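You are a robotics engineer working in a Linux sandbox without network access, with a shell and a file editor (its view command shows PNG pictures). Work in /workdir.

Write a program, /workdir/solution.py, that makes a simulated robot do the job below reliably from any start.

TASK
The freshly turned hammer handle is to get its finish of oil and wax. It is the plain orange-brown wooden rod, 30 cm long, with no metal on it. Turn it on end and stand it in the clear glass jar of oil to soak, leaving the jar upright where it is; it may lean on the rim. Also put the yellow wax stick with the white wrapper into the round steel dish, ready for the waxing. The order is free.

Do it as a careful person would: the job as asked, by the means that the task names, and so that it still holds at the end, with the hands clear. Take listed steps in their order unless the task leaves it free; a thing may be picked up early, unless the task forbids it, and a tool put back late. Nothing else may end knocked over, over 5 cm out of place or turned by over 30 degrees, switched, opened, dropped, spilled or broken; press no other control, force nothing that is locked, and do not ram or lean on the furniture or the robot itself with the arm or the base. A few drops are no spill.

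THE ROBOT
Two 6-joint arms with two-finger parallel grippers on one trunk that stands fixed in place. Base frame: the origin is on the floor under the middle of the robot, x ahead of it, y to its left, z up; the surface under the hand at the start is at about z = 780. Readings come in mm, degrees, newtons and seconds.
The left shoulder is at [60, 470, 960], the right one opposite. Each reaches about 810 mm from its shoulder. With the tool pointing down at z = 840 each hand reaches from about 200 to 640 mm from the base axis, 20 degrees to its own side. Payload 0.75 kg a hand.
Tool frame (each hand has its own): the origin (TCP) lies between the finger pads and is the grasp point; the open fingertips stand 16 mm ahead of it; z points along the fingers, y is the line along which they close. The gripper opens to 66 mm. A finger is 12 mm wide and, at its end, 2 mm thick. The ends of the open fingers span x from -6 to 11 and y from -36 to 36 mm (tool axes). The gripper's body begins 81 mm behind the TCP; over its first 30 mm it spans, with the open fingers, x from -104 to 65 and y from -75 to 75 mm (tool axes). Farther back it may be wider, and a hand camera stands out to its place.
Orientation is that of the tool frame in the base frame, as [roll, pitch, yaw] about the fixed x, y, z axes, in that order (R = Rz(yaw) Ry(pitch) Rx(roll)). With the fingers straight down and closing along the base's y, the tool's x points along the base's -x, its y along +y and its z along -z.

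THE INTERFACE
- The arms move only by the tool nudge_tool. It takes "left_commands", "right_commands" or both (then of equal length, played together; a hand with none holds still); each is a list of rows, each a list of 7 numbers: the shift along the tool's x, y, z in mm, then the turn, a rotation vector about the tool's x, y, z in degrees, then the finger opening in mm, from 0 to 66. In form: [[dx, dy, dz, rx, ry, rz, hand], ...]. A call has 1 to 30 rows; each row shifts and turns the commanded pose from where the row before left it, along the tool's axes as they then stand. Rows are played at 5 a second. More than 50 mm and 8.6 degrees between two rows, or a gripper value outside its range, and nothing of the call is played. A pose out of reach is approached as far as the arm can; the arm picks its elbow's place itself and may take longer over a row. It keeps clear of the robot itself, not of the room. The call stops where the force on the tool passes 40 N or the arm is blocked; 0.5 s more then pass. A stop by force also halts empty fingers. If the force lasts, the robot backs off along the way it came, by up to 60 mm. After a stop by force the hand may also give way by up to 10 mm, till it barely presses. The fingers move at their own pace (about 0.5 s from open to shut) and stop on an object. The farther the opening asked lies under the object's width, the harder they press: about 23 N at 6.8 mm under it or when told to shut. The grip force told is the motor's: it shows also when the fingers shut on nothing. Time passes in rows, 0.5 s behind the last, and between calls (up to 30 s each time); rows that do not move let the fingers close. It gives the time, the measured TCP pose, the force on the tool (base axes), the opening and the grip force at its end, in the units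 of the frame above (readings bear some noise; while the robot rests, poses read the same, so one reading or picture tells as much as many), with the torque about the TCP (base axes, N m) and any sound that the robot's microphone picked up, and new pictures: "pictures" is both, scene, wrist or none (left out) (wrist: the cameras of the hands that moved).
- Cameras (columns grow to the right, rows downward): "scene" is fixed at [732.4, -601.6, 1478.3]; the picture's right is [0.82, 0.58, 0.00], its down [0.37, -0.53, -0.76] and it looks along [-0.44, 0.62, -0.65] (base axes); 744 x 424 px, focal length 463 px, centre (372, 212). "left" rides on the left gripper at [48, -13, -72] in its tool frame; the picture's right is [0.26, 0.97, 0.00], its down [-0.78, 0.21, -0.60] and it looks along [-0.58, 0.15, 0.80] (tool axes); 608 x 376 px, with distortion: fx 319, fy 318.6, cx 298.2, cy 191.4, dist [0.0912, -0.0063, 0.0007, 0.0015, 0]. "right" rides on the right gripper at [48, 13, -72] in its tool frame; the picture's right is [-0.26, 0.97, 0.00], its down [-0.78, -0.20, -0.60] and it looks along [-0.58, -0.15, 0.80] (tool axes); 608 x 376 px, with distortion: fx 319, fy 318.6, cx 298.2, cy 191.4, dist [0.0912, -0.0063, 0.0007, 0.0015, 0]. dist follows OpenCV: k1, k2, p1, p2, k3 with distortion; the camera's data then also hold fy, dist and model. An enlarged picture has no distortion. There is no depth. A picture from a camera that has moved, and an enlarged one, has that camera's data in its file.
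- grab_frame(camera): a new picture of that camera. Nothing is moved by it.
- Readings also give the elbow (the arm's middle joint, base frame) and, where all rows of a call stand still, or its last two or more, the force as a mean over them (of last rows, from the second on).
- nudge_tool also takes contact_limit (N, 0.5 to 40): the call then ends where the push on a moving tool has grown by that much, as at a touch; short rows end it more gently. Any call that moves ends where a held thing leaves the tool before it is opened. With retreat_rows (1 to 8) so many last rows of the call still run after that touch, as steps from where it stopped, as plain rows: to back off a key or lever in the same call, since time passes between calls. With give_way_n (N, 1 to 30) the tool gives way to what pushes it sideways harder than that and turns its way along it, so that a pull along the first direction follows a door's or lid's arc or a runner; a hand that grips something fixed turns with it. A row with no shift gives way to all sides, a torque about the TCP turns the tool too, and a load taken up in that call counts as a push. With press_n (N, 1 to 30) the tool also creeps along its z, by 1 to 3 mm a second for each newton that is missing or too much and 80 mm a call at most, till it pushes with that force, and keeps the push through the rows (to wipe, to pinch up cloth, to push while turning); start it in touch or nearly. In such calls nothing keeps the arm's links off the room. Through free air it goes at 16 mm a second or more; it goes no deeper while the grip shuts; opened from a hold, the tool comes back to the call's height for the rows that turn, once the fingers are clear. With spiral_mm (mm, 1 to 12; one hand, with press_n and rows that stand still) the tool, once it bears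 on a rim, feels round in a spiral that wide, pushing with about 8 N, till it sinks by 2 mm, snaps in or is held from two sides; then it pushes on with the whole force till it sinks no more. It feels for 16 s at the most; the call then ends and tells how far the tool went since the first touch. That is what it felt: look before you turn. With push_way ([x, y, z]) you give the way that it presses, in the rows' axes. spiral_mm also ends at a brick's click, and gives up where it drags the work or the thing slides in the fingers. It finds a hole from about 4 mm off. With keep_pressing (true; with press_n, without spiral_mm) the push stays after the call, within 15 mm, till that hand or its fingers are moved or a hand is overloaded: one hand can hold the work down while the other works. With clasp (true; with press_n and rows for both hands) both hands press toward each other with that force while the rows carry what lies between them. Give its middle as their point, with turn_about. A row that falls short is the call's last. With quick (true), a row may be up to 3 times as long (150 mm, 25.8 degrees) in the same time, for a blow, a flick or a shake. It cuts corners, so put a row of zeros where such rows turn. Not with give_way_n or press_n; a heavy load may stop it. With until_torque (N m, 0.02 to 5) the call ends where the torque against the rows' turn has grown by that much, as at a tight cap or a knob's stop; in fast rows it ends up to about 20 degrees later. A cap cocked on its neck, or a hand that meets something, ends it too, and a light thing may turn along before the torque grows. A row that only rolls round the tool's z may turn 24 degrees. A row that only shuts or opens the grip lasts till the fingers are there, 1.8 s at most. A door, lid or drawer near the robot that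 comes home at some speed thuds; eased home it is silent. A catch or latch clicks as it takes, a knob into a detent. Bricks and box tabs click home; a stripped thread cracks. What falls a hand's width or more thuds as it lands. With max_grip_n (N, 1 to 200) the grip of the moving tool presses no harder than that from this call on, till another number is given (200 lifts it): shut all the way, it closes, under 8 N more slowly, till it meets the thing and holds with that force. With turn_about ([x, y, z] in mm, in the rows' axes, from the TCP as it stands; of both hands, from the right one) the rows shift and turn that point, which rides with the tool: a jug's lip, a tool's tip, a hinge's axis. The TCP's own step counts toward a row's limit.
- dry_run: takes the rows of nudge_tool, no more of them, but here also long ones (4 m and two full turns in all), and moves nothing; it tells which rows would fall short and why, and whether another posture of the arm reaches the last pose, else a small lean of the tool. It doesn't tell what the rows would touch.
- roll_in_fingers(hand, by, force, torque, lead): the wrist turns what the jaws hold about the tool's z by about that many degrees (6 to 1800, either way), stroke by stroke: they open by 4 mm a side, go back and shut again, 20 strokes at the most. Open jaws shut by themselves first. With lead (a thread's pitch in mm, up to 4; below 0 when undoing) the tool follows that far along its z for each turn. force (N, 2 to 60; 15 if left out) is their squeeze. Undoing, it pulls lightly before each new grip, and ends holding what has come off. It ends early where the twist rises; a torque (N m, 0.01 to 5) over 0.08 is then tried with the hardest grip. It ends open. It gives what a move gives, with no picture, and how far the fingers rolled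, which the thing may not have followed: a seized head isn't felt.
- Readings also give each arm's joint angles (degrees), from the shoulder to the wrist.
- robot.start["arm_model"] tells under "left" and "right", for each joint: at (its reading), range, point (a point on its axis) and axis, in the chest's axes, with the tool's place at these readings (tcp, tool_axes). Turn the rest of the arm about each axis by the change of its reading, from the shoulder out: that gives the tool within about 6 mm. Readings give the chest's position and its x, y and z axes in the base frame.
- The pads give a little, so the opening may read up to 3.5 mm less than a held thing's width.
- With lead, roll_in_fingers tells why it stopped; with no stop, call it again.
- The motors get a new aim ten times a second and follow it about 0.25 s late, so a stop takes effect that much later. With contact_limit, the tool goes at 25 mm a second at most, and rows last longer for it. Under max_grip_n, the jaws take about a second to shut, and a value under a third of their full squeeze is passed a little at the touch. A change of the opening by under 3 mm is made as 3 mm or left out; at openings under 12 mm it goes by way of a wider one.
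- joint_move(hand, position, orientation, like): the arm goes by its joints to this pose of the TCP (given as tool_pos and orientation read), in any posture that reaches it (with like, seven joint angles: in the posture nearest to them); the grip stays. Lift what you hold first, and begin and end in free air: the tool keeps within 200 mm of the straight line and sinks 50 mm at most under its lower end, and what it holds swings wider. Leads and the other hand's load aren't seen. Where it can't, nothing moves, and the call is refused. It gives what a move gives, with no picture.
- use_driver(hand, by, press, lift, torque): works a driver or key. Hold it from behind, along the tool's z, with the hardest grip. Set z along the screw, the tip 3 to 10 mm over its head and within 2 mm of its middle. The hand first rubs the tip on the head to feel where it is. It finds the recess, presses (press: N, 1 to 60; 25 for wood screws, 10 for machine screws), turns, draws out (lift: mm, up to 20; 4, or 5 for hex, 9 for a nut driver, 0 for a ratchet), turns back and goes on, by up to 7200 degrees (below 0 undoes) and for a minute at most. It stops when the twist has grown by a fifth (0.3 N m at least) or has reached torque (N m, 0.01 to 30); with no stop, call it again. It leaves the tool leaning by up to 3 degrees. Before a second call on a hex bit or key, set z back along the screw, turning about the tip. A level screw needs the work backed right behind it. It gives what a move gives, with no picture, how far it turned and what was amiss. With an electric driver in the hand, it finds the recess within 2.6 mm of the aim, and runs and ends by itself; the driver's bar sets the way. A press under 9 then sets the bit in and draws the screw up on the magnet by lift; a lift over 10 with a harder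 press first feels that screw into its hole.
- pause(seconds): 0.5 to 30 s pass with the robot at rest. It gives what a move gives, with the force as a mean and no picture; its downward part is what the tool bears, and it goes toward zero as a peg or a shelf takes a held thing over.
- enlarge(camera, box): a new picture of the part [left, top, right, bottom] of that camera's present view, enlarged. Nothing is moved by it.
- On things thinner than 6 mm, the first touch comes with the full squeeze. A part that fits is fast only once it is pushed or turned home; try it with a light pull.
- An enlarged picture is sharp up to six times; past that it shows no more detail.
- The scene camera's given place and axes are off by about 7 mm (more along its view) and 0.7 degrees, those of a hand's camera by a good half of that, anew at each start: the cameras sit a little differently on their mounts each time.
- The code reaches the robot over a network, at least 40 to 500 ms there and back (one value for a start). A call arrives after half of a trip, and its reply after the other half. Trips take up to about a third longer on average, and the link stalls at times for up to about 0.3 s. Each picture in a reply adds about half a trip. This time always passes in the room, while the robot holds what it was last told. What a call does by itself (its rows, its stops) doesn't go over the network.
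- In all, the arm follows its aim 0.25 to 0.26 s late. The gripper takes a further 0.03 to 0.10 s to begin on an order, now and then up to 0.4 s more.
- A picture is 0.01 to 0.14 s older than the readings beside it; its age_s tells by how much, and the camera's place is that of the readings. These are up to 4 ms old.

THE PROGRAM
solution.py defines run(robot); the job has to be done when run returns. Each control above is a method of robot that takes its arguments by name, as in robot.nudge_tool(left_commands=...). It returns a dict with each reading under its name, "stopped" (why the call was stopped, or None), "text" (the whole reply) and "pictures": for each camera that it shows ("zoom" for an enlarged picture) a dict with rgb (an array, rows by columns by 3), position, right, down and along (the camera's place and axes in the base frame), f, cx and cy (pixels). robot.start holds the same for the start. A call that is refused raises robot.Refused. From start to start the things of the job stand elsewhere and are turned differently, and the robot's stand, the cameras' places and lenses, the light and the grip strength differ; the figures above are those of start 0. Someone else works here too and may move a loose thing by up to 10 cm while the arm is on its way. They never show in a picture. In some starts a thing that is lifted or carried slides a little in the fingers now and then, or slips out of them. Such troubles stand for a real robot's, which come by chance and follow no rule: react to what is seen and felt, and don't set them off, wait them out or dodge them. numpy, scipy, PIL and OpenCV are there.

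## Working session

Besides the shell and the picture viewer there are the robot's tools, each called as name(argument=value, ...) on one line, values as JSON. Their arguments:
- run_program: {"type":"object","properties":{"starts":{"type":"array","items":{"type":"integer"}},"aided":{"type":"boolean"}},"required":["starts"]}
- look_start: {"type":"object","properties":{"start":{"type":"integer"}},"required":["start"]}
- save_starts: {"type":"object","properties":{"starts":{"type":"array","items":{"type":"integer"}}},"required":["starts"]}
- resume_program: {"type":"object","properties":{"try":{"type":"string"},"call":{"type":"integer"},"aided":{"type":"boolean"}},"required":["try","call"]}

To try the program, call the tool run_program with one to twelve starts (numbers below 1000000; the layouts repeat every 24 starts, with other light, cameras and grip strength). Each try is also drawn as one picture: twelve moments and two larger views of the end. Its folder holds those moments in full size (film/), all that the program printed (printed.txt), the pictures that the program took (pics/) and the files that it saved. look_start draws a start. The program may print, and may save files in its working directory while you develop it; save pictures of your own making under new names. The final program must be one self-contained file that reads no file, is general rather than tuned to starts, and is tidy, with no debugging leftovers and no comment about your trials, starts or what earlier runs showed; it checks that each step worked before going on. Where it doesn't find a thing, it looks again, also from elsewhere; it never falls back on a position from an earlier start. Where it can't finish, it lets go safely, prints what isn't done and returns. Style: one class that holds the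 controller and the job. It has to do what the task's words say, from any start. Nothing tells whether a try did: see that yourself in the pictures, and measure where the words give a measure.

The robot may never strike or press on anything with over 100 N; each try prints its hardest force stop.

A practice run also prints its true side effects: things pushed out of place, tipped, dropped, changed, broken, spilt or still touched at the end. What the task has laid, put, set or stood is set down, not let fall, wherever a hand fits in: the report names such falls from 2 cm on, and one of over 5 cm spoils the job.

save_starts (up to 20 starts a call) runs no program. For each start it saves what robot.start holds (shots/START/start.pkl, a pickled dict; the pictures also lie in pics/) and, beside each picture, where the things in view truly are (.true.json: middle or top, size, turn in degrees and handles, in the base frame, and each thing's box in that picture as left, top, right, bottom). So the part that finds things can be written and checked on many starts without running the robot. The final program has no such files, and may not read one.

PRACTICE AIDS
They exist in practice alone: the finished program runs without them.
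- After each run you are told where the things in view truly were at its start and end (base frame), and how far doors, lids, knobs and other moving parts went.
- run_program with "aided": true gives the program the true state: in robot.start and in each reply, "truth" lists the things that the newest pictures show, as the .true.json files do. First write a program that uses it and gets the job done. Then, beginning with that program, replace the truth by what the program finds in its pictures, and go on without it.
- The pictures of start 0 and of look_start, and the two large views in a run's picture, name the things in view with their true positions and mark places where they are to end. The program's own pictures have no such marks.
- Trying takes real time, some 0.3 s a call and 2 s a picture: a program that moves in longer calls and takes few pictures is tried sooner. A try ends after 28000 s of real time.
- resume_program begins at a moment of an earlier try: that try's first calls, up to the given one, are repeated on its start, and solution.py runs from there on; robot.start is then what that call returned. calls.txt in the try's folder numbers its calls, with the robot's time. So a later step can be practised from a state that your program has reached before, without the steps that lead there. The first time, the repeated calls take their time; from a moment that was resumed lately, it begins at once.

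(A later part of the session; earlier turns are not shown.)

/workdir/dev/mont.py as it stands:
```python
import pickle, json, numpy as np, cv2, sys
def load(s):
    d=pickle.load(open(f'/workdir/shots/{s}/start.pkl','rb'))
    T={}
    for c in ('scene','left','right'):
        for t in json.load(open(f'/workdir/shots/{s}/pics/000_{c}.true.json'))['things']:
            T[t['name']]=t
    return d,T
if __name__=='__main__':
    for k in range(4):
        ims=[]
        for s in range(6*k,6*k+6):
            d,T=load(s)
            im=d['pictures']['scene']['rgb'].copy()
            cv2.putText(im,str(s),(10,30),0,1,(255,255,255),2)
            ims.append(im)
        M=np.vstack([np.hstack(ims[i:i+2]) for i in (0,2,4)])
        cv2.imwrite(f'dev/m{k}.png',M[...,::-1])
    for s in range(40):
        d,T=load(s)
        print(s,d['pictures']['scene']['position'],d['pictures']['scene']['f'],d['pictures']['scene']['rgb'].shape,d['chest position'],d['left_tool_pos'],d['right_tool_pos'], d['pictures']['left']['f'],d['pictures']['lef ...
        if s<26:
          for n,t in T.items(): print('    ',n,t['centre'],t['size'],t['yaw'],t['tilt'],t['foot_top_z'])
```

```bash
cd /workdir; ls runs/003_start0 runs/003_start0/*/; cat runs/003_start0/calls.txt; cut -c1-420 runs/003_start0/printed.txt | head -150 | grep -v "^left_\|chest"
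```

```text
runs/003_start0:
calls.txt
film
film.png
log.pkl
pics
printed.txt
solution.py

runs/003_start0/film/:
00_0s.png
01_0s.png
02_6s.png
03_6s.png
04_11s.png
05_11s.png
06_17s.png
07_17s.png
08_20s.png
09_20s.png
10_22s.png
11_22s.png

runs/003_start0/pics/:
000_left.json
000_left.png
000_right.json
000_right.png
000_scene.json
000_scene.png
001_zoom.json
001_zoom.png
002_zoom.json
002_zoom.png
003_zoom.json
003_zoom.png
004_zoom.json
004_zoom.png
005_zoom.json
005_zoom.png
006_zoom.json
006_zoom.png
020_right.json
020_right.png
020_scene.json
020_scene.png
021_right.json
021_right.png
1 0.3 s enlarge
2 1.0 s enlarge
3 1.6 s enlarge
4 2.3 s enlarge
5 2.9 s enlarge
6 3.5 s enlarge
7 4.9 s nudge_tool
8 6.0 s nudge_tool
9 7.7 s nudge_tool
10 9.2 s nudge_tool
11 10.3 s nudge_tool
12 11.4 s nudge_tool
13 12.5 s nudge_tool
14 13.6 s nudge_tool
15 16.7 s nudge_tool
16 18.5 s nudge_tool
17 19.6 s nudge_tool
18 21.6 s nudge_tool
19 22.2 s dry_run
<class 'list'> [{'name': 'hammer handle', 'centre': [393.0, -220.0, 796.0], 'size': [34.0, 34.0, 300.0], 'yaw': 0.0, 'tilt': 90, 'foot_top_z': [774.0, 818.0]}, {'name': 'jar of finishing oil', 'centre': [532.0, 104.0, 835.0], 'size': [74.0, 74.0, 110.0], 'yaw': 59.0, 'tilt': 0, 'foot_top_z': [780.0, 890.0]}, {'name': 'wax stick', 'centre': [580.0, -40.0, 791.0], 'size': [100.0, 25.0, 22.0], 'yaw': 70.0, 'tilt': 0, 'f
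3.36 times; it has an f, cx and cy of its own
{'position': array([ 732.4, -601.6, 1478.3]), 'right': array([0.8164, 0.5775, 0.    ]), 'down': array([ 0.374 , -0.5287, -0.7619]), 'along': array([-0.44  ,  0.622 , -0.6476]), 'f': 1558.9, 'cx': 479.7, 'cy': -144.7, 'age_s': 0.123, 'rgb': (424, 744, 3)}
dict_keys(['stopped', 'text', '3.36 times; it has an f, cx and cy of its own', 'truth', 'pictures'])
5.05 times; it has an f, cx and cy of its own
{'position': array([ 732.4, -601.6, 1478.3]), 'right': array([0.8164, 0.5775, 0.    ]), 'down': array([ 0.374 , -0.5287, -0.7619]), 'along': array([-0.44  ,  0.622 , -0.6476]), 'f': 2338.3, 'cx': -228.7, 'cy': 111.0, 'age_s': 0.132, 'rgb': (424, 744, 3)}
dict_keys(['stopped', 'text', '5.05 times; it has an f, cx and cy of its own', 'truth', 'pictures'])
5.05 times; it has an f, cx and cy of its own
{'position': array([ 732.4, -601.6, 1478.3]), 'right': array([0.8164, 0.5775, 0.    ]), 'down': array([ 0.374 , -0.5287, -0.7619]), 'along': array([-0.44  ,  0.622 , -0.6476]), 'f': 2338.3, 'cx': -168.1, 'cy': -247.3, 'age_s': 0.111, 'rgb': (424, 744, 3)}
dict_keys(['stopped', 'text', '5.05 times; it has an f, cx and cy of its own', 'truth', 'pictures'])
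5.05 times; it has an f, cx and cy of its own
{'position': array([ 732.4, -601.6, 1478.3]), 'right': array([0.8164, 0.5775, 0.    ]), 'down': array([ 0.374 , -0.5287, -0.7619]), 'along': array([-0.44  ,  0.622 , -0.6476]), 'f': 2338.3, 'cx': 225.6, 'cy': 292.8, 'age_s': 0.13, 'rgb': (424, 744, 3)}
dict_keys(['stopped', 'text', '5.05 times; it has an f, cx and cy of its own', 'truth', 'pictures'])
3.01 times; it has an f, cx and cy of its own
{'position': array([ 223.1,   92.7, 1147.7]), 'right': array([-0.2544,  0.9671,  0.0114]), 'down': array([0.7791, 0.1979, 0.5949]), 'along': array([ 0.573 ,  0.1602, -0.8037]), 'f': 960.4, 'cx': 239.9, 'cy': 560.2, 'age_s': 0.113, 'rgb': (378, 608, 3)}
1.03 times; it has an f, cx and cy of its own
{'position': array([ 210.7, -116.3, 1175.9]), 'right': array([ 0.2547,  0.9669, -0.0119]), 'down': array([ 0.7781, -0.1977,  0.5964]), 'along': array([ 0.5742, -0.1612, -0.8026]), 'f': 329.4, 'cx': 299.9, 'cy': 192.1, 'age_s': 0.124, 'rgb': (378, 608, 3)}
[0, 0, 0, 0, 0, 0, 66] 1 4.9 [259.7, -129.2, 1103.5] [-179.5, -0.2, -180.0] [0.5, -0.8, 1.0] [59.7, 8.3, 0.0, 71.2, -0.1, 101.1, 59.6] None
[0, 0, 0, 0, 0, 0, 66] 1 6.0 [259.7, -129.2, 1103.5] [-179.5, -0.2, -180.0] [-0.2, 0.2, 0.6] [59.7, 8.3, 0.0, 71.2, -0.1, 101.1, 59.6] None
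[-25, -25, 20, 0, 0, 0, 66] 4 7.7 [360.4, -228.0, 1020.2] [-179.3, -0.8, -179.9] [11.0, 9.1, 5.1] [38.9, 6.1, 0.0, 90.1, 0.0, 84.9, 38.7] None
[0, 0, 0, 0, 0, 0, 66] 3 9.2 [360.9, -229.1, 1019.3] [-179.3, -0.8, -180.0] [9.7, 8.4, 5.9] [38.7, 6.1, 0.0, 90.2, 0.0, 84.8, 38.6] None
[0, 0, 2, 0, 0, 0, 66] 1 10.3 [360.7, -229.5, 1017.2] [-179.4, -0.8, -180.0] [10.6, 8.0, 5.6] [38.7, 6.1, 0.0, 90.7, 0.0, 84.3, 38.6] None
[0, 0, 2, 0, 0, 0, 66] 1 11.4 [360.7, -229.6, 1015.9] [-179.3, -0.8, -180.0] [10.4, 8.5, 5.1] [38.6, 6.0, 0.0, 90.9, 0.0, 84.1, 38.6] None
[0, 0, 2, 0, 0, 0, 66] 1 12.5 [361.0, -229.4, 1015.5] [-179.4, -0.7, -180.0] [9.7, 8.0, 5.0] [38.6, 6.0, 0.0, 91.0, 0.0, 83.9, 38.6] None
[0, 0, -6, 0, 0, 0, 66] 1 13.6 [359.3, -230.5, 1015.6] [-179.1, -1.1, 180.0] [-1.8, -0.5, -6.7] [38.6, 6.0, 0.0, 91.0, 0.0, 84.4, 38.6] None
[0, 0, 0, 0, 0, -8, 66] 11 16.7 [359.5, -230.1, 1017.4] [179.0, -0.8, -92.5] [0.7, -0.1, -4.8] [38.7, 6.0, 0.0, 90.7, 0.0, 84.6, -48.8] None
[0, 0, 20, 0, 0, 0, 66] 4 18.5 [360.2, -229.4, 950.9] [-179.6, 0.3, -92.4] [1.5, 2.3, 6.3] [38.7, 7.8, 0.0, 101.4, 0.0, 70.4, -49.0] None
clock: 19.6
right_tool_pos: [360.0, -229.5, 949.5]
right_orientation: [-179.6, 0.3, -92.4]
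right_ft_force: [2.2, 2.2, 7.6]
right_mean force: [2.04, 1.73, 7.01]
right_ft_torque: [-0.15, 0.37, -0.08]
right_finger_gap: 66.0
right_grasp_force: 0.1
right_joint angles: [38.7, 7.8, 0.0, 101.6, 0.0, 70.1, -49.0]
right_elbow: [138.0, -407.9, 1248.9]
right joints allow a turn about the tool's z of: [220.0, -120.0]
clock: 21.6
right_tool_pos: [359.8, -229.8, 947.9]
right_orientation: [-179.8, 0.2, -92.0]
right_ft_force: [1.8, 1.3, 4.9]
right_mean force: [-0.19, -0.48, 4.04]
right_ft_torque: [-0.19, 0.34, 0.0]
right_finger_gap: 0.0
right_grasp_force: 18.6
right_joint angles: [38.7, 8.0, 0.0, 101.7, 0.0, 70.1, -49.3]
right_elbow: [139.0, -407.0, 1249.0]
right joints allow a turn about the tool's z of: [220.0, -120.0]
{'stopped': None, 'text': 'right hand would fall short: row 2 (row 2: joint 5 at its end (1 is at the shoulder); short by 1.0 mm and 16.0 degrees; no clear posture reaches the last pose from here; it does with the tool turned by [21.0, -1.0, -21.0] degrees about the base axes)', 'right hand would fall short': 'row 2 (row 2: joint 5 at its end (1 is at the shoulder); short by 1.0 mm and 16.0 degrees; no clear posture 
```

View /workdir/runs/003_start0/film.png

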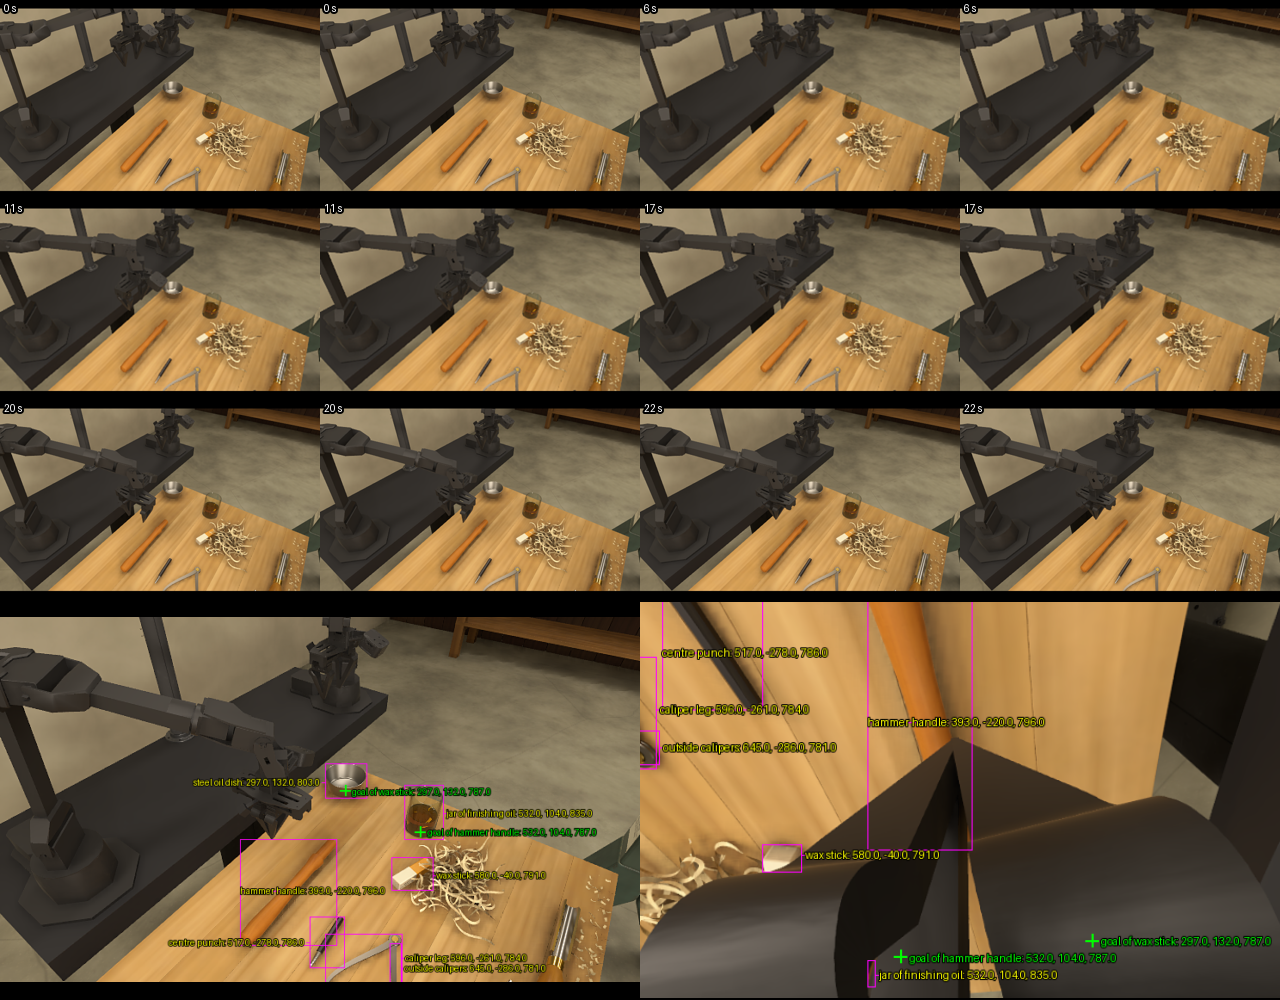

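```bash
cd /workdir; cat > dev/tile.py <<'E'
import sys, cv2, numpy as np
def tile(ims,cols=2,scale=1.0):
    h=max(i.shape[0] for i in ims); w=max(i.shape[1] for i in ims)
    rows=(len(ims)+cols-1)//cols
    M=np.zeros((rows*h,cols*w,3),np.uint8)
    for k,i in enumerate(ims):
        M[k//cols*h:k//cols*h+i.shape[0],k%cols*w:k%cols*w+i.shape[1]]=i
    if scale!=1: M=cv2.resize(M,None,fx=scale,fy=scale,interpolation=cv2.INTER_AREA)
    return M
if __name__=='__main__':
    cols=int(sys.argv[1]); sc=float(sys.argv[2])
    ims=[]
    for f in sys.argv[3:]:
        im=cv2.imread(f); cv2.putText(im,f.split('/')[-1][:-4],(5,20),0,0.7,(255,255,255),2); ims.append(im)
    cv2.imwrite('/workdir/dev/v.png',tile(ims,cols,sc))
E
python3 dev/tile.py 2 1 runs/003_start0/pics/00[1-5]_zoom.png runs/003_start0/pics/020_right.png
```

```text
(no output)
```

View /workdir/dev/v.png

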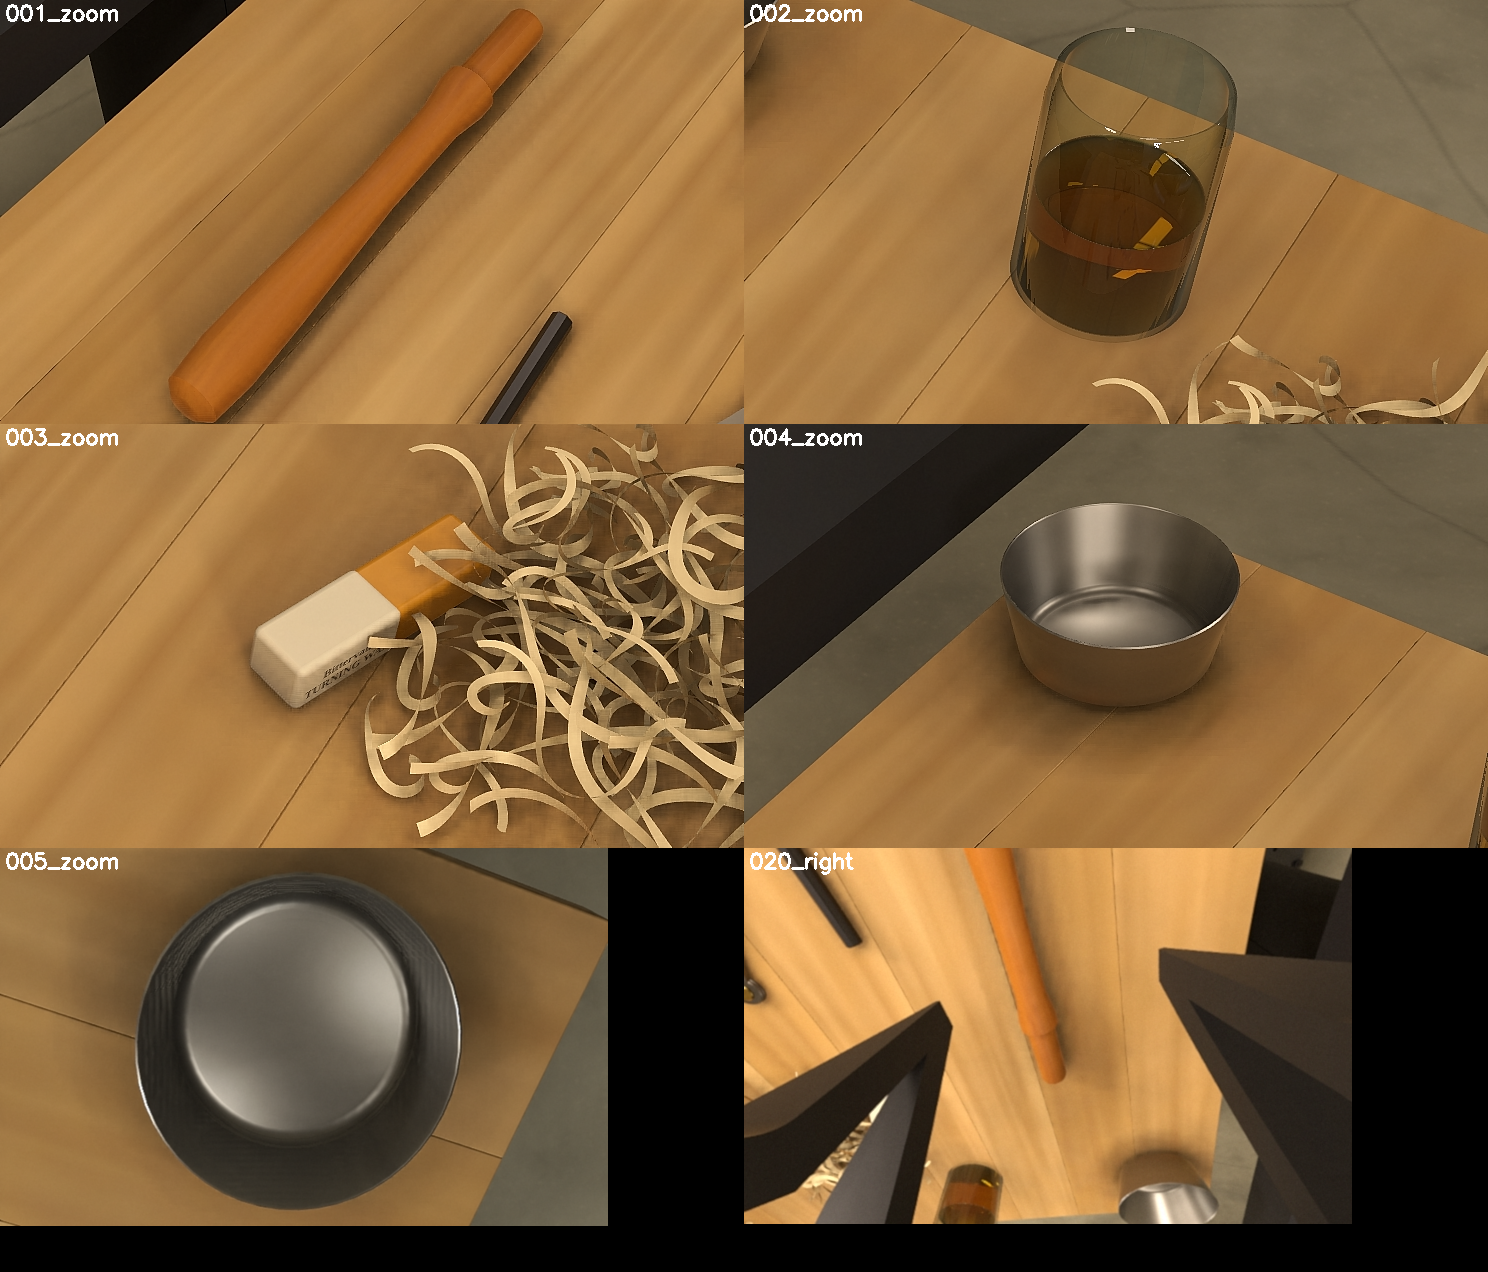

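```bash
cd /workdir; cat > dev/camerr.py <<'E'
from mont import *
from scipy.optimize import least_squares
from scipy.spatial.transform import Rotation as Rot
def proj(p,X,dp=np.zeros(3),dr=np.zeros(3)):
    R=Rot.from_rotvec(dr).as_matrix()@np.array([p['right'],p['down'],p['along']]).T
    c=(X-p['position']-dp)@R
    x,y=c[:,0]/c[:,2],c[:,1]/c[:,2]
    if 'dist' in p:
        k1,k2,p1,p2,k3=p['dist']; r2=x*x+y*y; g=1+k1*r2+k2*r2*r2
        x,y=x*g+2*p1*x*y+p2*(r2+2*x*x), y*g+p1*(r2+2*y*y)+2*p2*x*y
    return np.c_[p['cx']+p['f']*x,p['cy']+p.get('fy',p['f'])*y]
a=np.linspace(0,2*np.pi,48,endpoint=False)
def ring(r,z): return np.c_[r*np.cos(a),r*np.sin(a),np.full(48,z)]
def pts(t):
    c=np.array(t['centre']); n=t['name']
    if n.startswith('jar'): return np.vstack([ring(37,-53),ring(37,42),ring(35,55)])+c
    if n.startswith('steel'): return np.vstack([ring(44,-23),ring(54,22)])+c
    if n.startswith('wax'):
        P=np.array([[x,y,z] for x in(-49,49) for y in(-12,12) for z in(-10.5,10.5)])
        return P@Rot.from_euler('z',t['yaw'],degrees=True).as_matrix().T+c
    if n.startswith('hammer'):
        P=np.vstack([ring(12,-150),ring(16,-142),ring(17,-120),ring(12,150)])
        return P[:,[0,2,1]]+c
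if __name__=='__main__':
  for s in range(0,40,3):
    d,T=load(s)
    for c in ('scene','left','right'):
        p=d['pictures'][c]
        th=[t for t in json.load(open(f'/workdir/shots/{s}/pics/000_{c}.true.json'))['things'] if 'box' in t and pts(t) is not None]
        def res(x):
            r=[]
            for t in th:
                u=proj(p,pts(t),x[:3],np.radians(x[3:])); r+=list(np.r_[u.min(0),u.max(0)]-t['box'])
            return np.r_[r,x[:3]/10,x[3:]/5]
        if len(th)<3: continue
        o=least_squares(res,np.zeros(6),loss='soft_l1')
        print(s,c,len(th),np.round(o.x,1),'rms0 %.1f rms %.1f'%(np.sqrt(np.mean(res(np.zeros(6))**2)),np.sqrt(np.mean(o.fun**2))))
E
cd dev; python3 camerr.py
```

```text
0 scene 4 [-1.  -1.9  6.4 -0.8 -0.5 -0.1] rms0 3.7 rms 0.6
0 left 4 [ 47.3 140.1  31.  -21.9  10.1  -2.4] rms0 71.1 rms 12.7
0 right 3 [  33.2 -101.6   23.    10.4    3.4    7.9] rms0 37.0 rms 16.2
3 scene 4 [-3.1 -1.1  4.6 -0.8 -0.8 -0.2] rms0 4.5 rms 0.6
3 left 4 [ 52.4 143.4  27.6 -20.1   8.5  -0.8] rms0 47.3 rms 12.1
3 right 4 [-31.6 -24.2  22.5  -0.8  -1.5   4.9] rms0 18.7 rms 11.2
6 scene 4 [-1.2  4.6 -3.7 -0.2 -0.4  0.2] rms0 2.3 rms 0.4
6 left 3 [ 23.9 132.    5.7 -16.9   4.1  -8.4] rms0 50.1 rms 9.5
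6 right 4 [101.6 -30.1  82.    5.6  17.6   3.4] rms0 53.9 rms 28.3
9 scene 4 [-5.4 -4.   2.3 -0.7  0.   0. ] rms0 4.6 rms 0.5
9 left 4 [ 79.6 106.9  81.9 -13.2  16.2  -3.9] rms0 45.2 rms 27.7
9 right 3 [-15.    2.   14.8   1.5  -0.9   2.6] rms0 15.4 rms 5.1
12 scene 4 [-1.2  5.8  0.6  0.4 -0.3 -0. ] rms0 3.6 rms 0.3
12 left 3 [ 29.5 154.   -6.8 -21.7   4.2  -3.2] rms0 49.4 rms 10.5
12 right 4 [  15.7 -149.1   71.9   15.3    7.4   -0.9] rms0 40.1 rms 22.7
15 scene 4 [-6.3  6.6 -0.4 -0.2  0.8 -0.2] rms0 5.5 rms 0.5
15 left 4 [ 33.  166.9  19.4 -24.7   8.1  -5.2] rms0 121.4 rms 30.1
15 right 4 [-34.7 -48.9   4.4   4.2  -0.2   7.4] rms0 44.9 rms 25.0
18 scene 4 [-3.5  7.9 -8.8 -0.1 -0.7 -0.1] rms0 5.6 rms 0.6
18 left 4 [ 55.7 181.  -38.4 -23.2   1.1  -7.4] rms0 51.1 rms 21.9
18 right 4 [  28.8 -127.4    1.    18.5    7.     1.7] rms0 33.8 rms 19.6
21 scene 4 [ 0.6  1.9 -3.7  0.1 -0.1  0.3] rms0 2.2 rms 0.5
21 left 4 [ 28.7  77.9  13.7 -17.2   4.5  -1. ] rms0 49.8 rms 5.8
21 right 4 [ 34.3 -78.3  50.1   8.4   9.4   1.7] rms0 30.6 rms 8.4
24 scene 4 [-3.5  3.  -5.3  0.9 -0.1  0.3] rms0 6.1 rms 0.3
24 left 4 [ 78.7 136.3  29.5 -20.8  13.5   0.2] rms0 55.9 rms 10.9
24 right 3 [-10.5 -10.7  -1.7   0.5  -3.2   4.5] rms0 27.4 rms 22.1
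27 scene 4 [-3.2  0.2  7.4 -0.4 -0.2  0.1] rms0 1.5 rms 0.6
27 left 4 [ 34.5 140.8  -0.5 -21.9   4.9  -1.8] rms0 50.8 rms 14.7
27 right 3 [ -6.5 -42.9  18.    3.2   0.    2.9] rms0 15.4 rms 9.0
30 scene 4 [ 3.4 -7.6 18.   0.1 -0.2  0.4] rms0 2.3 rms 0.6
30 left 3 [ 22.9 137.3   6.4 -16.    4.   -8.2] rms0 46.0 rms 8.6
30 right 3 [ 37.  -64.6  70.4   7.5   9.3   3.5] rms0 42.0 rms 9.6
33 scene 4 [-1.3  3.1  0.4 -0.9 -0.7 -0. ] rms0 4.7 rms 0.4
33 left 4 [ 59.9  94.5  64.  -12.5  13.4  -3.9] rms0 37.3 rms 8.2
33 right 3 [-12.7  -0.5  21.5   1.3   0.3   2.5] rms0 13.0 rms 4.9
36 scene 4 [-8.3  6.9  0.  -0.2 -0.1  0.4] rms0 3.3 rms 0.5
36 left 3 [  3.5 150.1   1.6 -21.    1.   -4.4] rms0 60.7 rms 14.4
36 right 3 [  22.2 -177.1   12.4   20.3    4.9   -1.9] rms0 38.1 rms 21.2
39 scene 4 [-8.2  3.1  2.2 -0.6  0.3  0.7] rms0 7.2 rms 0.6
39 left 4 [ 50.7 153.3  29.6 -23.6  10.3  -5.4] rms0 120.6 rms 28.3
39 right 4 [-90.8  -8.8  29.1  -1.   -3.7   3.2] rms0 45.1 rms 13.3
```

```bash
cd /workdir; cat > solution.py <<'E'
import numpy as np, pickle
def run(robot):
    s=robot.start
    T={t['name']:t for t in s['truth']}
    log={'start':s}
    def proj(p,X):
        d=np.array(X)-p['position']
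        return np.array([p['cx']+p['f']*(d@p['right'])/(d@p['along']),p['cy']+p['f']*(d@p['down'])/(d@p['along'])]), p['f']/(d@p['along'])
    for n,w in (('hammer handle',170),('jar of finishing oil',85),('wax stick',80),('steel oil dish',80)):
        p=s['pictures']['scene']
        u,k=proj(p,T[n]['centre']); w*=k
        h=w if n[0]!='h' else w*.7
        b=[max(0,int(u[0]-w)),max(0,int(u[1]-h)),min(744,int(u[0]+w)),min(424,int(u[1]+h))]
        r=robot.enlarge(camera='scene',box=b)
        log[n]=r['pictures']['zoom']
    pickle.dump(log,open('log.pkl','wb'))
E
```

```text
(no output)
```

run_program(starts=[1,6,7,12,13,16,17,21,23,29], aided=true)

```text
start 1: the program ran to its end; ended at 2 s after 4 calls; force stops 0; side effects: none; picture: runs/004_start1/film.png
truly, at the start (base frame, mm): hammer handle middle [393.0, -220.0, 796.0], turned 0.0 degrees; jar of finishing oil middle [568.0, -36.0, 835.0], turned 113.0 degrees; wax stick middle [489.0, -180.0, 791.0], turned -15.0 degrees; steel oil dish middle [431.0, 149.0, 803.0], turned -83.0 degrees; centre punch middle [517.0, -278.0, 786.0], turned -86.0 degrees; caliper leg middle [596.0, -261.0, 784.0], turned to 0.0 degrees (shut 0.0, open 45.0)
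truly, at the end (base frame, mm): hammer handle middle [393.0, -220.0, 796.0], turned 0.0 degrees; jar of finishing oil middle [568.0, -36.0, 835.0], turned 113.0 degrees; wax stick middle [489.0, -180.0, 791.0], turned -15.0 degrees; steel oil dish middle [431.0, 149.0, 803.0], turned -83.0 degrees; centre punch middle [517.0, -278.0, 786.0], turned -86.0 degrees; caliper leg middle [596.0, -261.0, 784.0], turned to 0.0 degrees (shut 0.0, open 45.0)
truly, parts that move: caliper leg turns from 0 (shut) to 45 (open) degrees: 0 at the start, 0 to 0 on the way, 0 at the end

start 6: the program ran to its end; ended at 1 s after 4 calls; force stops 0; side effects: none; picture: runs/004_start6/film.png
truly, at the start (base frame, mm): hammer handle middle [443.0, -120.0, 796.0], turned 0.0 degrees; jar of finishing oil middle [547.0, 140.0, 835.0], turned -125.0 degrees; wax stick middle [554.0, 9.0, 791.0], turned -28.0 degrees; steel oil dish middle [363.0, 217.0, 803.0], turned 46.0 degrees; centre punch middle [567.0, -178.0, 786.0], turned -86.0 degrees
truly, at the end (base frame, mm): hammer handle middle [443.0, -120.0, 796.0], turned 0.0 degrees; jar of finishing oil middle [547.0, 140.0, 835.0], turned -125.0 degrees; wax stick middle [554.0, 9.0, 791.0], turned -28.0 degrees; steel oil dish middle [363.0, 217.0, 803.0], turned 46.0 degrees; centre punch middle [567.0, -178.0, 786.0], turned -86.0 degrees

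start 7: the program ran to its end; ended at 1 s after 4 calls; force stops 0; side effects: none; picture: runs/004_start7/film.png
truly, at the start (base frame, mm): hammer handle middle [393.0, -220.0, 796.0], turned 0.0 degrees; jar of finishing oil middle [568.0, -20.0, 835.0], turned 154.0 degrees; wax stick middle [531.0, -134.0, 791.0], turned -112.0 degrees; steel oil dish middle [408.0, 165.0, 803.0], turned 173.0 degrees; centre punch middle [517.0, -278.0, 786.0], turned -86.0 degrees; caliper leg middle [596.0, -261.0, 784.0], turned to 0.0 degrees (shut 0.0, open 45.0)
truly, at the end (base frame, mm): hammer handle middle [393.0, -220.0, 796.0], turned 0.0 degrees; jar of finishing oil middle [568.0, -20.0, 835.0], turned 154.0 degrees; wax stick middle [531.0, -134.0, 791.0], turned -112.0 degrees; steel oil dish middle [408.0, 165.0, 803.0], turned 173.0 degrees; centre punch middle [517.0, -278.0, 786.0], turned -86.0 degrees; caliper leg middle [596.0, -261.0, 784.0], turned to 0.0 degrees (shut 0.0, open 45.0)
truly, parts that move: caliper leg turns from 0 (shut) to 45 (open) degrees: 0 at the start, 0 to 0 on the way, 0 at the end

start 12: the program ran to its end; ended at 2 s after 4 calls; force stops 0; side effects: none; picture: runs/004_start12/film.png
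truly, at the start (base frame, mm): hammer handle middle [393.0, -170.0, 796.0], turned 0.0 degrees; jar of finishing oil middle [513.0, 13.0, 835.0], turned 100.0 degrees; wax stick middle [640.0, -104.0, 791.0], turned 7.0 degrees; steel oil dish middle [382.0, 209.0, 803.0], turned -28.0 degrees; centre punch middle [517.0, -228.0, 786.0], turned -86.0 degrees
truly, at the end (base frame, mm): hammer handle middle [393.0, -170.0, 796.0], turned 0.0 degrees; jar of finishing oil middle [513.0, 13.0, 835.0], turned 100.0 degrees; wax stick middle [640.0, -104.0, 791.0], turned 7.0 degrees; steel oil dish middle [382.0, 209.0, 803.0], turned -28.0 degrees; centre punch middle [517.0, -228.0, 786.0], turned -86.0 degrees

start 13: the program ran to its end; ended at 2 s after 4 calls; force stops 0; side effects: none; picture: runs/004_start13/film.png
truly, at the start (base frame, mm): hammer handle middle [393.0, -270.0, 796.0], turned 0.0 degrees; jar of finishing oil middle [630.0, -21.0, 835.0], turned 161.0 degrees; wax stick middle [606.0, -133.0, 791.0], turned 48.0 degrees; steel oil dish middle [452.0, 104.0, 803.0], turned 118.0 degrees; centre punch middle [517.0, -328.0, 786.0], turned -86.0 degrees; caliper leg middle [596.0, -312.0, 784.0], turned to 0.0 degrees (shut 0.0, open 45.0)
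truly, at the end (base frame, mm): hammer handle middle [393.0, -270.0, 796.0], turned 0.0 degrees; jar of finishing oil middle [630.0, -21.0, 835.0], turned 161.0 degrees; wax stick middle [606.0, -133.0, 791.0], turned 48.0 degrees; steel oil dish middle [452.0, 104.0, 803.0], turned 118.0 degrees; centre punch middle [517.0, -328.0, 786.0], turned -86.0 degrees; caliper leg middle [596.0, -312.0, 784.0], turned to 0.0 degrees (shut 0.0, open 45.0)
truly, parts that move: caliper leg turns from 0 (shut) to 45 (open) degrees: 0 at the start, 0 to 0 on the way, 0 at the end

start 16: the program ran to its end; ended at 1 s after 4 calls; force stops 0; side effects: none; picture: runs/004_start16/film.png
truly, at the start (base frame, mm): hammer handle middle [393.0, -220.0, 796.0], turned 0.0 degrees; jar of finishing oil middle [517.0, 138.0, 835.0], turned -140.0 degrees; wax stick middle [537.0, -172.0, 791.0], turned 5.0 degrees; steel oil dish middle [360.0, 65.0, 803.0], turned 108.0 degrees; centre punch middle [517.0, -278.0, 786.0], turned -86.0 degrees
truly, at the end (base frame, mm): hammer handle middle [393.0, -220.0, 796.0], turned 0.0 degrees; jar of finishing oil middle [517.0, 138.0, 835.0], turned -140.0 degrees; wax stick middle [537.0, -172.0, 791.0], turned 5.0 degrees; steel oil dish middle [360.0, 65.0, 803.0], turned 108.0 degrees; centre punch middle [517.0, -278.0, 786.0], turned -86.0 degrees

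start 17: the program ran to its end; ended at 1 s after 4 calls; force stops 0; side effects: none; picture: runs/004_start17/film.png
truly, at the start (base frame, mm): hammer handle middle [393.0, -170.0, 796.0], turned 0.0 degrees; jar of finishing oil middle [622.0, 52.0, 835.0], turned 178.0 degrees; wax stick middle [519.0, -89.0, 791.0], turned 167.0 degrees; steel oil dish middle [412.0, 168.0, 803.0], turned 94.0 degrees; centre punch middle [517.0, -228.0, 786.0], turned -86.0 degrees
truly, at the end (base frame, mm): hammer handle middle [393.0, -170.0, 796.0], turned 0.0 degrees; jar of finishing oil middle [622.0, 52.0, 835.0], turned 178.0 degrees; wax stick middle [519.0, -89.0, 791.0], turned 167.0 degrees; steel oil dish middle [412.0, 168.0, 803.0], turned 94.0 degrees; centre punch middle [517.0, -228.0, 786.0], turned -86.0 degrees

start 21: the program ran to its end; ended at 1 s after 4 calls; force stops 0; side effects: none; picture: runs/004_start21/film.png
truly, at the start (base frame, mm): hammer handle middle [393.0, -170.0, 796.0], turned 0.0 degrees; jar of finishing oil middle [615.0, 16.0, 835.0], turned -159.0 degrees; wax stick middle [517.0, -11.0, 791.0], turned -118.0 degrees; steel oil dish middle [333.0, 189.0, 803.0], turned -2.0 degrees; centre punch middle [517.0, -228.0, 786.0], turned -86.0 degrees
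truly, at the end (base frame, mm): hammer handle middle [393.0, -170.0, 796.0], turned 0.0 degrees; jar of finishing oil middle [615.0, 16.0, 835.0], turned -159.0 degrees; wax stick middle [517.0, -11.0, 791.0], turned -118.0 degrees; steel oil dish middle [333.0, 189.0, 803.0], turned -2.0 degrees; centre punch middle [517.0, -228.0, 786.0], turned -86.0 degrees

start 23: the program ran to its end; ended at 0 s after 4 calls; force stops 0; side effects: none; picture: runs/004_start23/film.png
truly, at the start (base frame, mm): hammer handle middle [393.0, -220.0, 796.0], turned 0.0 degrees; jar of finishing oil middle [604.0, 17.0, 835.0], turned -55.0 degrees; wax stick middle [519.0, -95.0, 791.0], turned -35.0 degrees; steel oil dish middle [298.0, 174.0, 803.0], turned 31.0 degrees; centre punch middle [517.0, -278.0, 786.0], turned -86.0 degrees
truly, at the end (base frame, mm): hammer handle middle [393.0, -220.0, 796.0], turned 0.0 degrees; jar of finishing oil middle [604.0, 17.0, 835.0], turned -55.0 degrees; wax stick middle [519.0, -95.0, 791.0], turned -35.0 degrees; steel oil dish middle [298.0, 174.0, 803.0], turned 31.0 degrees; centre punch middle [517.0, -278.0, 786.0], turned -86.0 degrees

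start 29: the program ran to its end; ended at 1 s after 4 calls; force stops 0; side effects: none; picture: runs/004_start29/film.png
truly, at the start (base frame, mm): hammer handle middle [393.0, -170.0, 796.0], turned 0.0 degrees; jar of finishing oil middle [539.0, 87.0, 835.0], turned -160.0 degrees; wax stick middle [543.0, -73.0, 791.0], turned -80.0 degrees; steel oil dish middle [450.0, 222.0, 803.0], turned 72.0 degrees; centre punch middle [517.0, -228.0, 786.0], turned -86.0 degrees
truly, at the end (base frame, mm): hammer handle middle [393.0, -170.0, 796.0], turned 0.0 degrees; jar of finishing oil middle [539.0, 87.0, 835.0], turned -160.0 degrees; wax stick middle [543.0, -73.0, 791.0], turned -80.0 degrees; steel oil dish middle [450.0, 222.0, 803.0], turned 72.0 degrees; centre punch middle [517.0, -228.0, 786.0], turned -86.0 degrees
```

```bash
cd /workdir; python3 dev/tile.py 3 0.7 runs/004_start{1,6,7,12,13,16,17,21,23,29}/pics/002_zoom.png runs/004_start{13,21}/pics/003_zoom.png
```

```text
(no output)
```

View /workdir/dev/v.png

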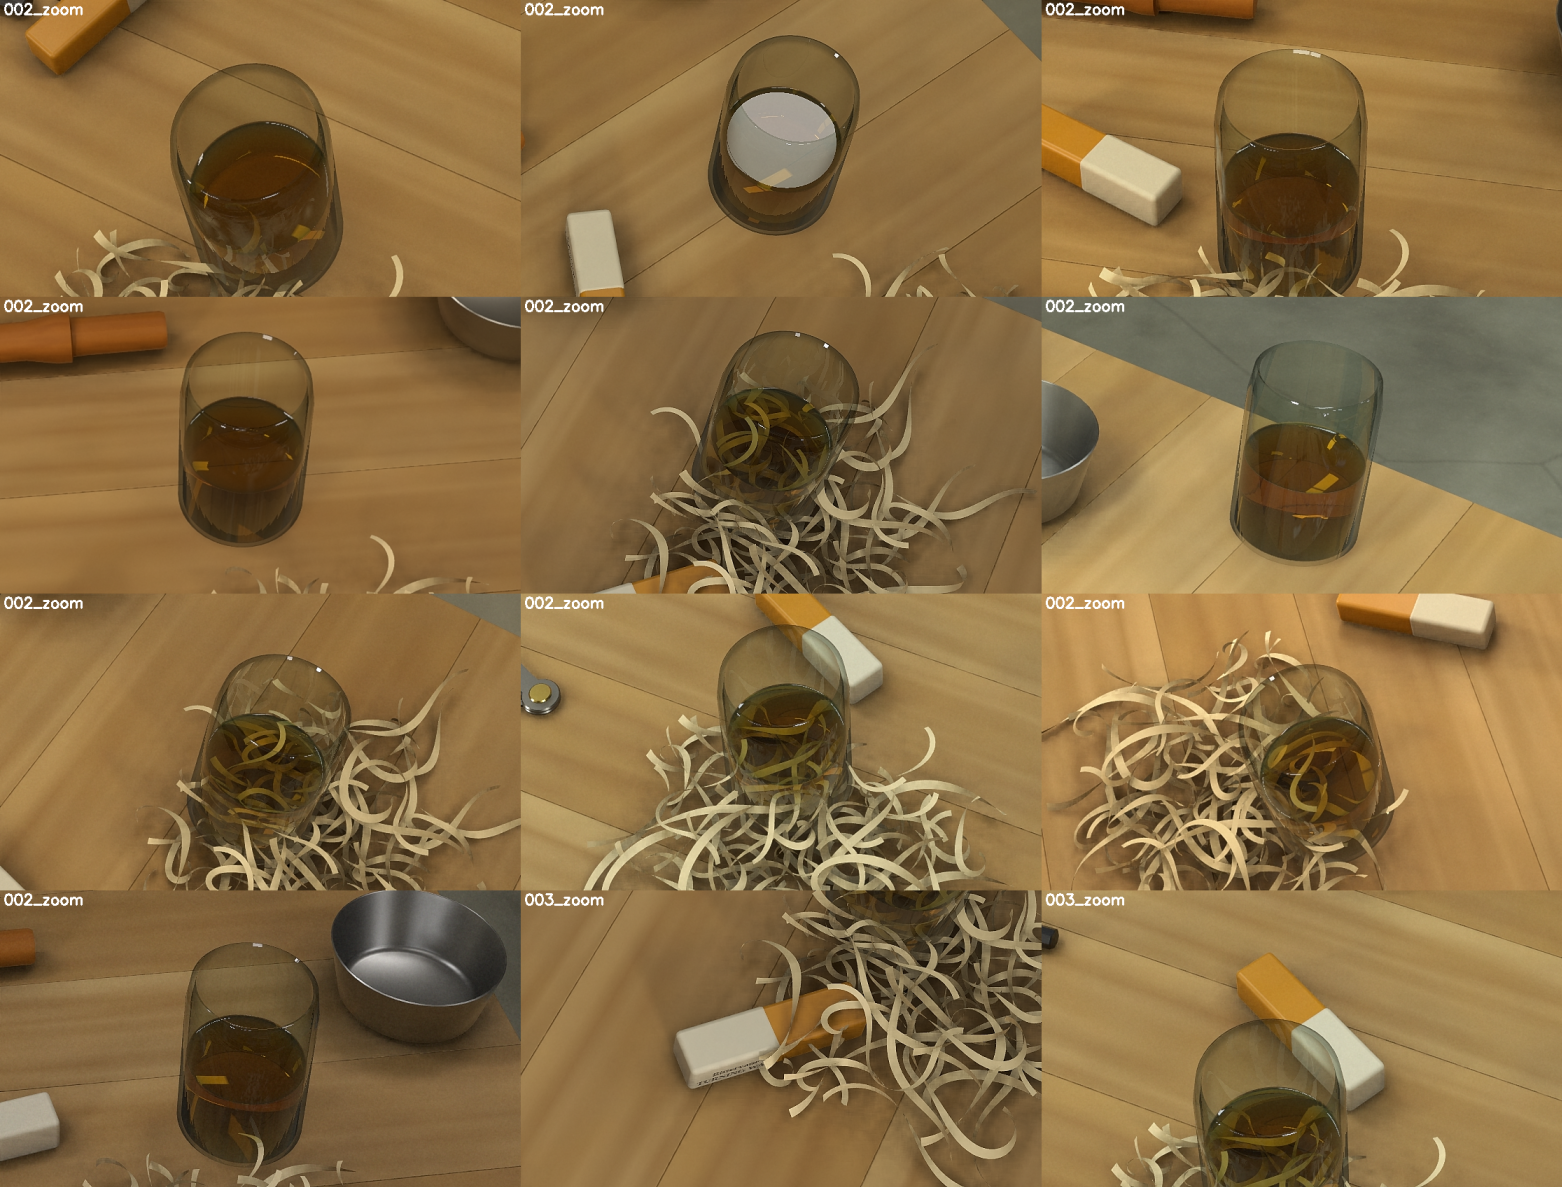

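```bash
cd /workdir; cat > dev/prof.py <<'E'
from camerr import *
import glob
from tile import tile
def truecam(s):
    d,T=load(s); p=d['pictures']['scene']
    th=[t for t in json.load(open(f'/workdir/shots/{s}/pics/000_scene.true.json'))['things'] if 'box' in t and pts(t) is not None and t['box'][3]<422]
    def res(x):
        r=[]
        for t in th:
            u=proj(p,pts(t),x[:3],np.radians(x[3:])); r+=list(np.r_[u.min(0),u.max(0)]-t['box'])
        return np.r_[r,x[:3]/10,x[3:]/1]
    o=least_squares(res,np.zeros(6),loss='soft_l1'); return o.x[:3],np.radians(o.x[3:]),T
def unroll(p,dp,dr,c,a,tr,sr,k=5):
    v=c-p['position']; n=np.cross(a,v); n/=np.linalg.norm(n)
    t=np.arange(tr[0],tr[1],1/k); s=np.arange(-sr,sr,1/k)
    X=c+t[None,:,None]*a+s[:,None,None]*n
    u=proj(p,X.reshape(-1,3),dp,dr).reshape(len(s),len(t),2).astype(np.float32)-0.5
    return cv2.remap(p['rgb'],u[...,0],u[...,1],cv2.INTER_CUBIC),t,s
if __name__=='__main__':
  ims=[]
  for s in (7,12,29,1):
    dp,dr,T=truecam(s); L=pickle.load(open(f'/workdir/runs/004_start{s}/log.pkl','rb'))
    p=L['hammer handle']; im,t,ss=unroll(p,dp,dr,np.array(T['hammer handle']['centre']),np.array([0,1.,0]),(-158,158),24,k=4)
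    f=np.log(im[...,0]+4.)-np.log(im[...,1]+4.)
    f=cv2.GaussianBlur(f,(0,0),sigmaX=3,sigmaY=1); g=np.gradient(f,axis=0); h=len(ss)//2
    top=ss[:h][g[:h].argmax(0)]; bot=ss[h:][g[h:].argmin(0)]
    print(s,' '.join('%d:%.1f'%(t[i],(bot[i]-top[i])/2) for i in range(32,len(t)-24,40)))
    print('  mid',' '.join('%.1f'%((bot[i]+top[i])/2) for i in range(32,len(t)-24,120)))
    ims.append(im[...,::-1])
  cv2.imwrite('v.png',tile(ims,1))
E
cd dev; python3 prof.py
```

```text
7 -150:13.6 -140:15.4 -130:16.2 -120:16.8 -110:16.4 -100:16.1 -90:16.0 -80:15.6 -70:15.1 -60:14.6 -50:14.9 -40:13.6 -30:13.8 -20:12.6 -10:12.1 0:11.8 10:12.6 20:12.6 30:12.6 40:11.9 50:12.0 60:12.9 70:14.5 80:15.5 90:13.8 100:11.9 110:11.9 120:11.8 130:11.8 140:11.8 150:11.2
  mid -0.6 0.0 0.0 0.4 -0.2 0.5 0.1 0.1 2.5 1.2 0.8
12 -150:10.2 -140:15.1 -130:16.0 -120:16.8 -110:16.6 -100:16.2 -90:15.9 -80:15.6 -70:15.1 -60:14.6 -50:14.1 -40:13.6 -30:13.1 -20:12.6 -10:12.1 0:12.4 10:11.8 20:12.5 30:12.6 40:12.0 50:12.9 60:12.9 70:13.6 80:15.5 90:12.4 100:12.6 110:11.8 120:11.8 130:11.8 140:11.6 150:10.8
  mid -2.5 -1.5 -1.1 -0.9 -0.4 -0.9 -0.6 -0.4 0.6 1.2 1.2
29 -150:15.8 -140:15.9 -130:16.8 -120:16.8 -110:16.2 -100:16.2 -90:16.6 -80:16.4 -70:15.0 -60:14.6 -50:14.1 -40:14.2 -30:13.1 -20:12.6 -10:12.0 0:11.6 10:11.8 20:11.8 30:11.8 40:12.6 50:12.8 60:12.9 70:14.5 80:16.4 90:13.0 100:12.6 110:11.8 120:12.5 130:11.9 140:12.5 150:10.9
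  mid -7.0 0.0 -0.6 0.4 0.4 0.6 0.8 0.4 0.5 0.5 1.4
1 -150:14.5 -140:15.5 -130:16.9 -120:17.6 -110:16.5 -100:16.2 -90:15.9 -80:15.6 -70:15.9 -60:15.2 -50:14.8 -40:14.2 -30:13.8 -20:12.5 -10:12.0 0:12.4 10:11.8 20:11.8 30:11.8 40:12.5 50:12.0 60:13.0 70:13.9 80:15.4 90:15.5 100:12.4 110:12.5 120:11.6 130:12.6 140:12.5 150:10.8
  mid -2.0 -2.4 -1.1 -1.5 -1.2 -0.9 0.2 0.0 0.8 1.4 1.5
```

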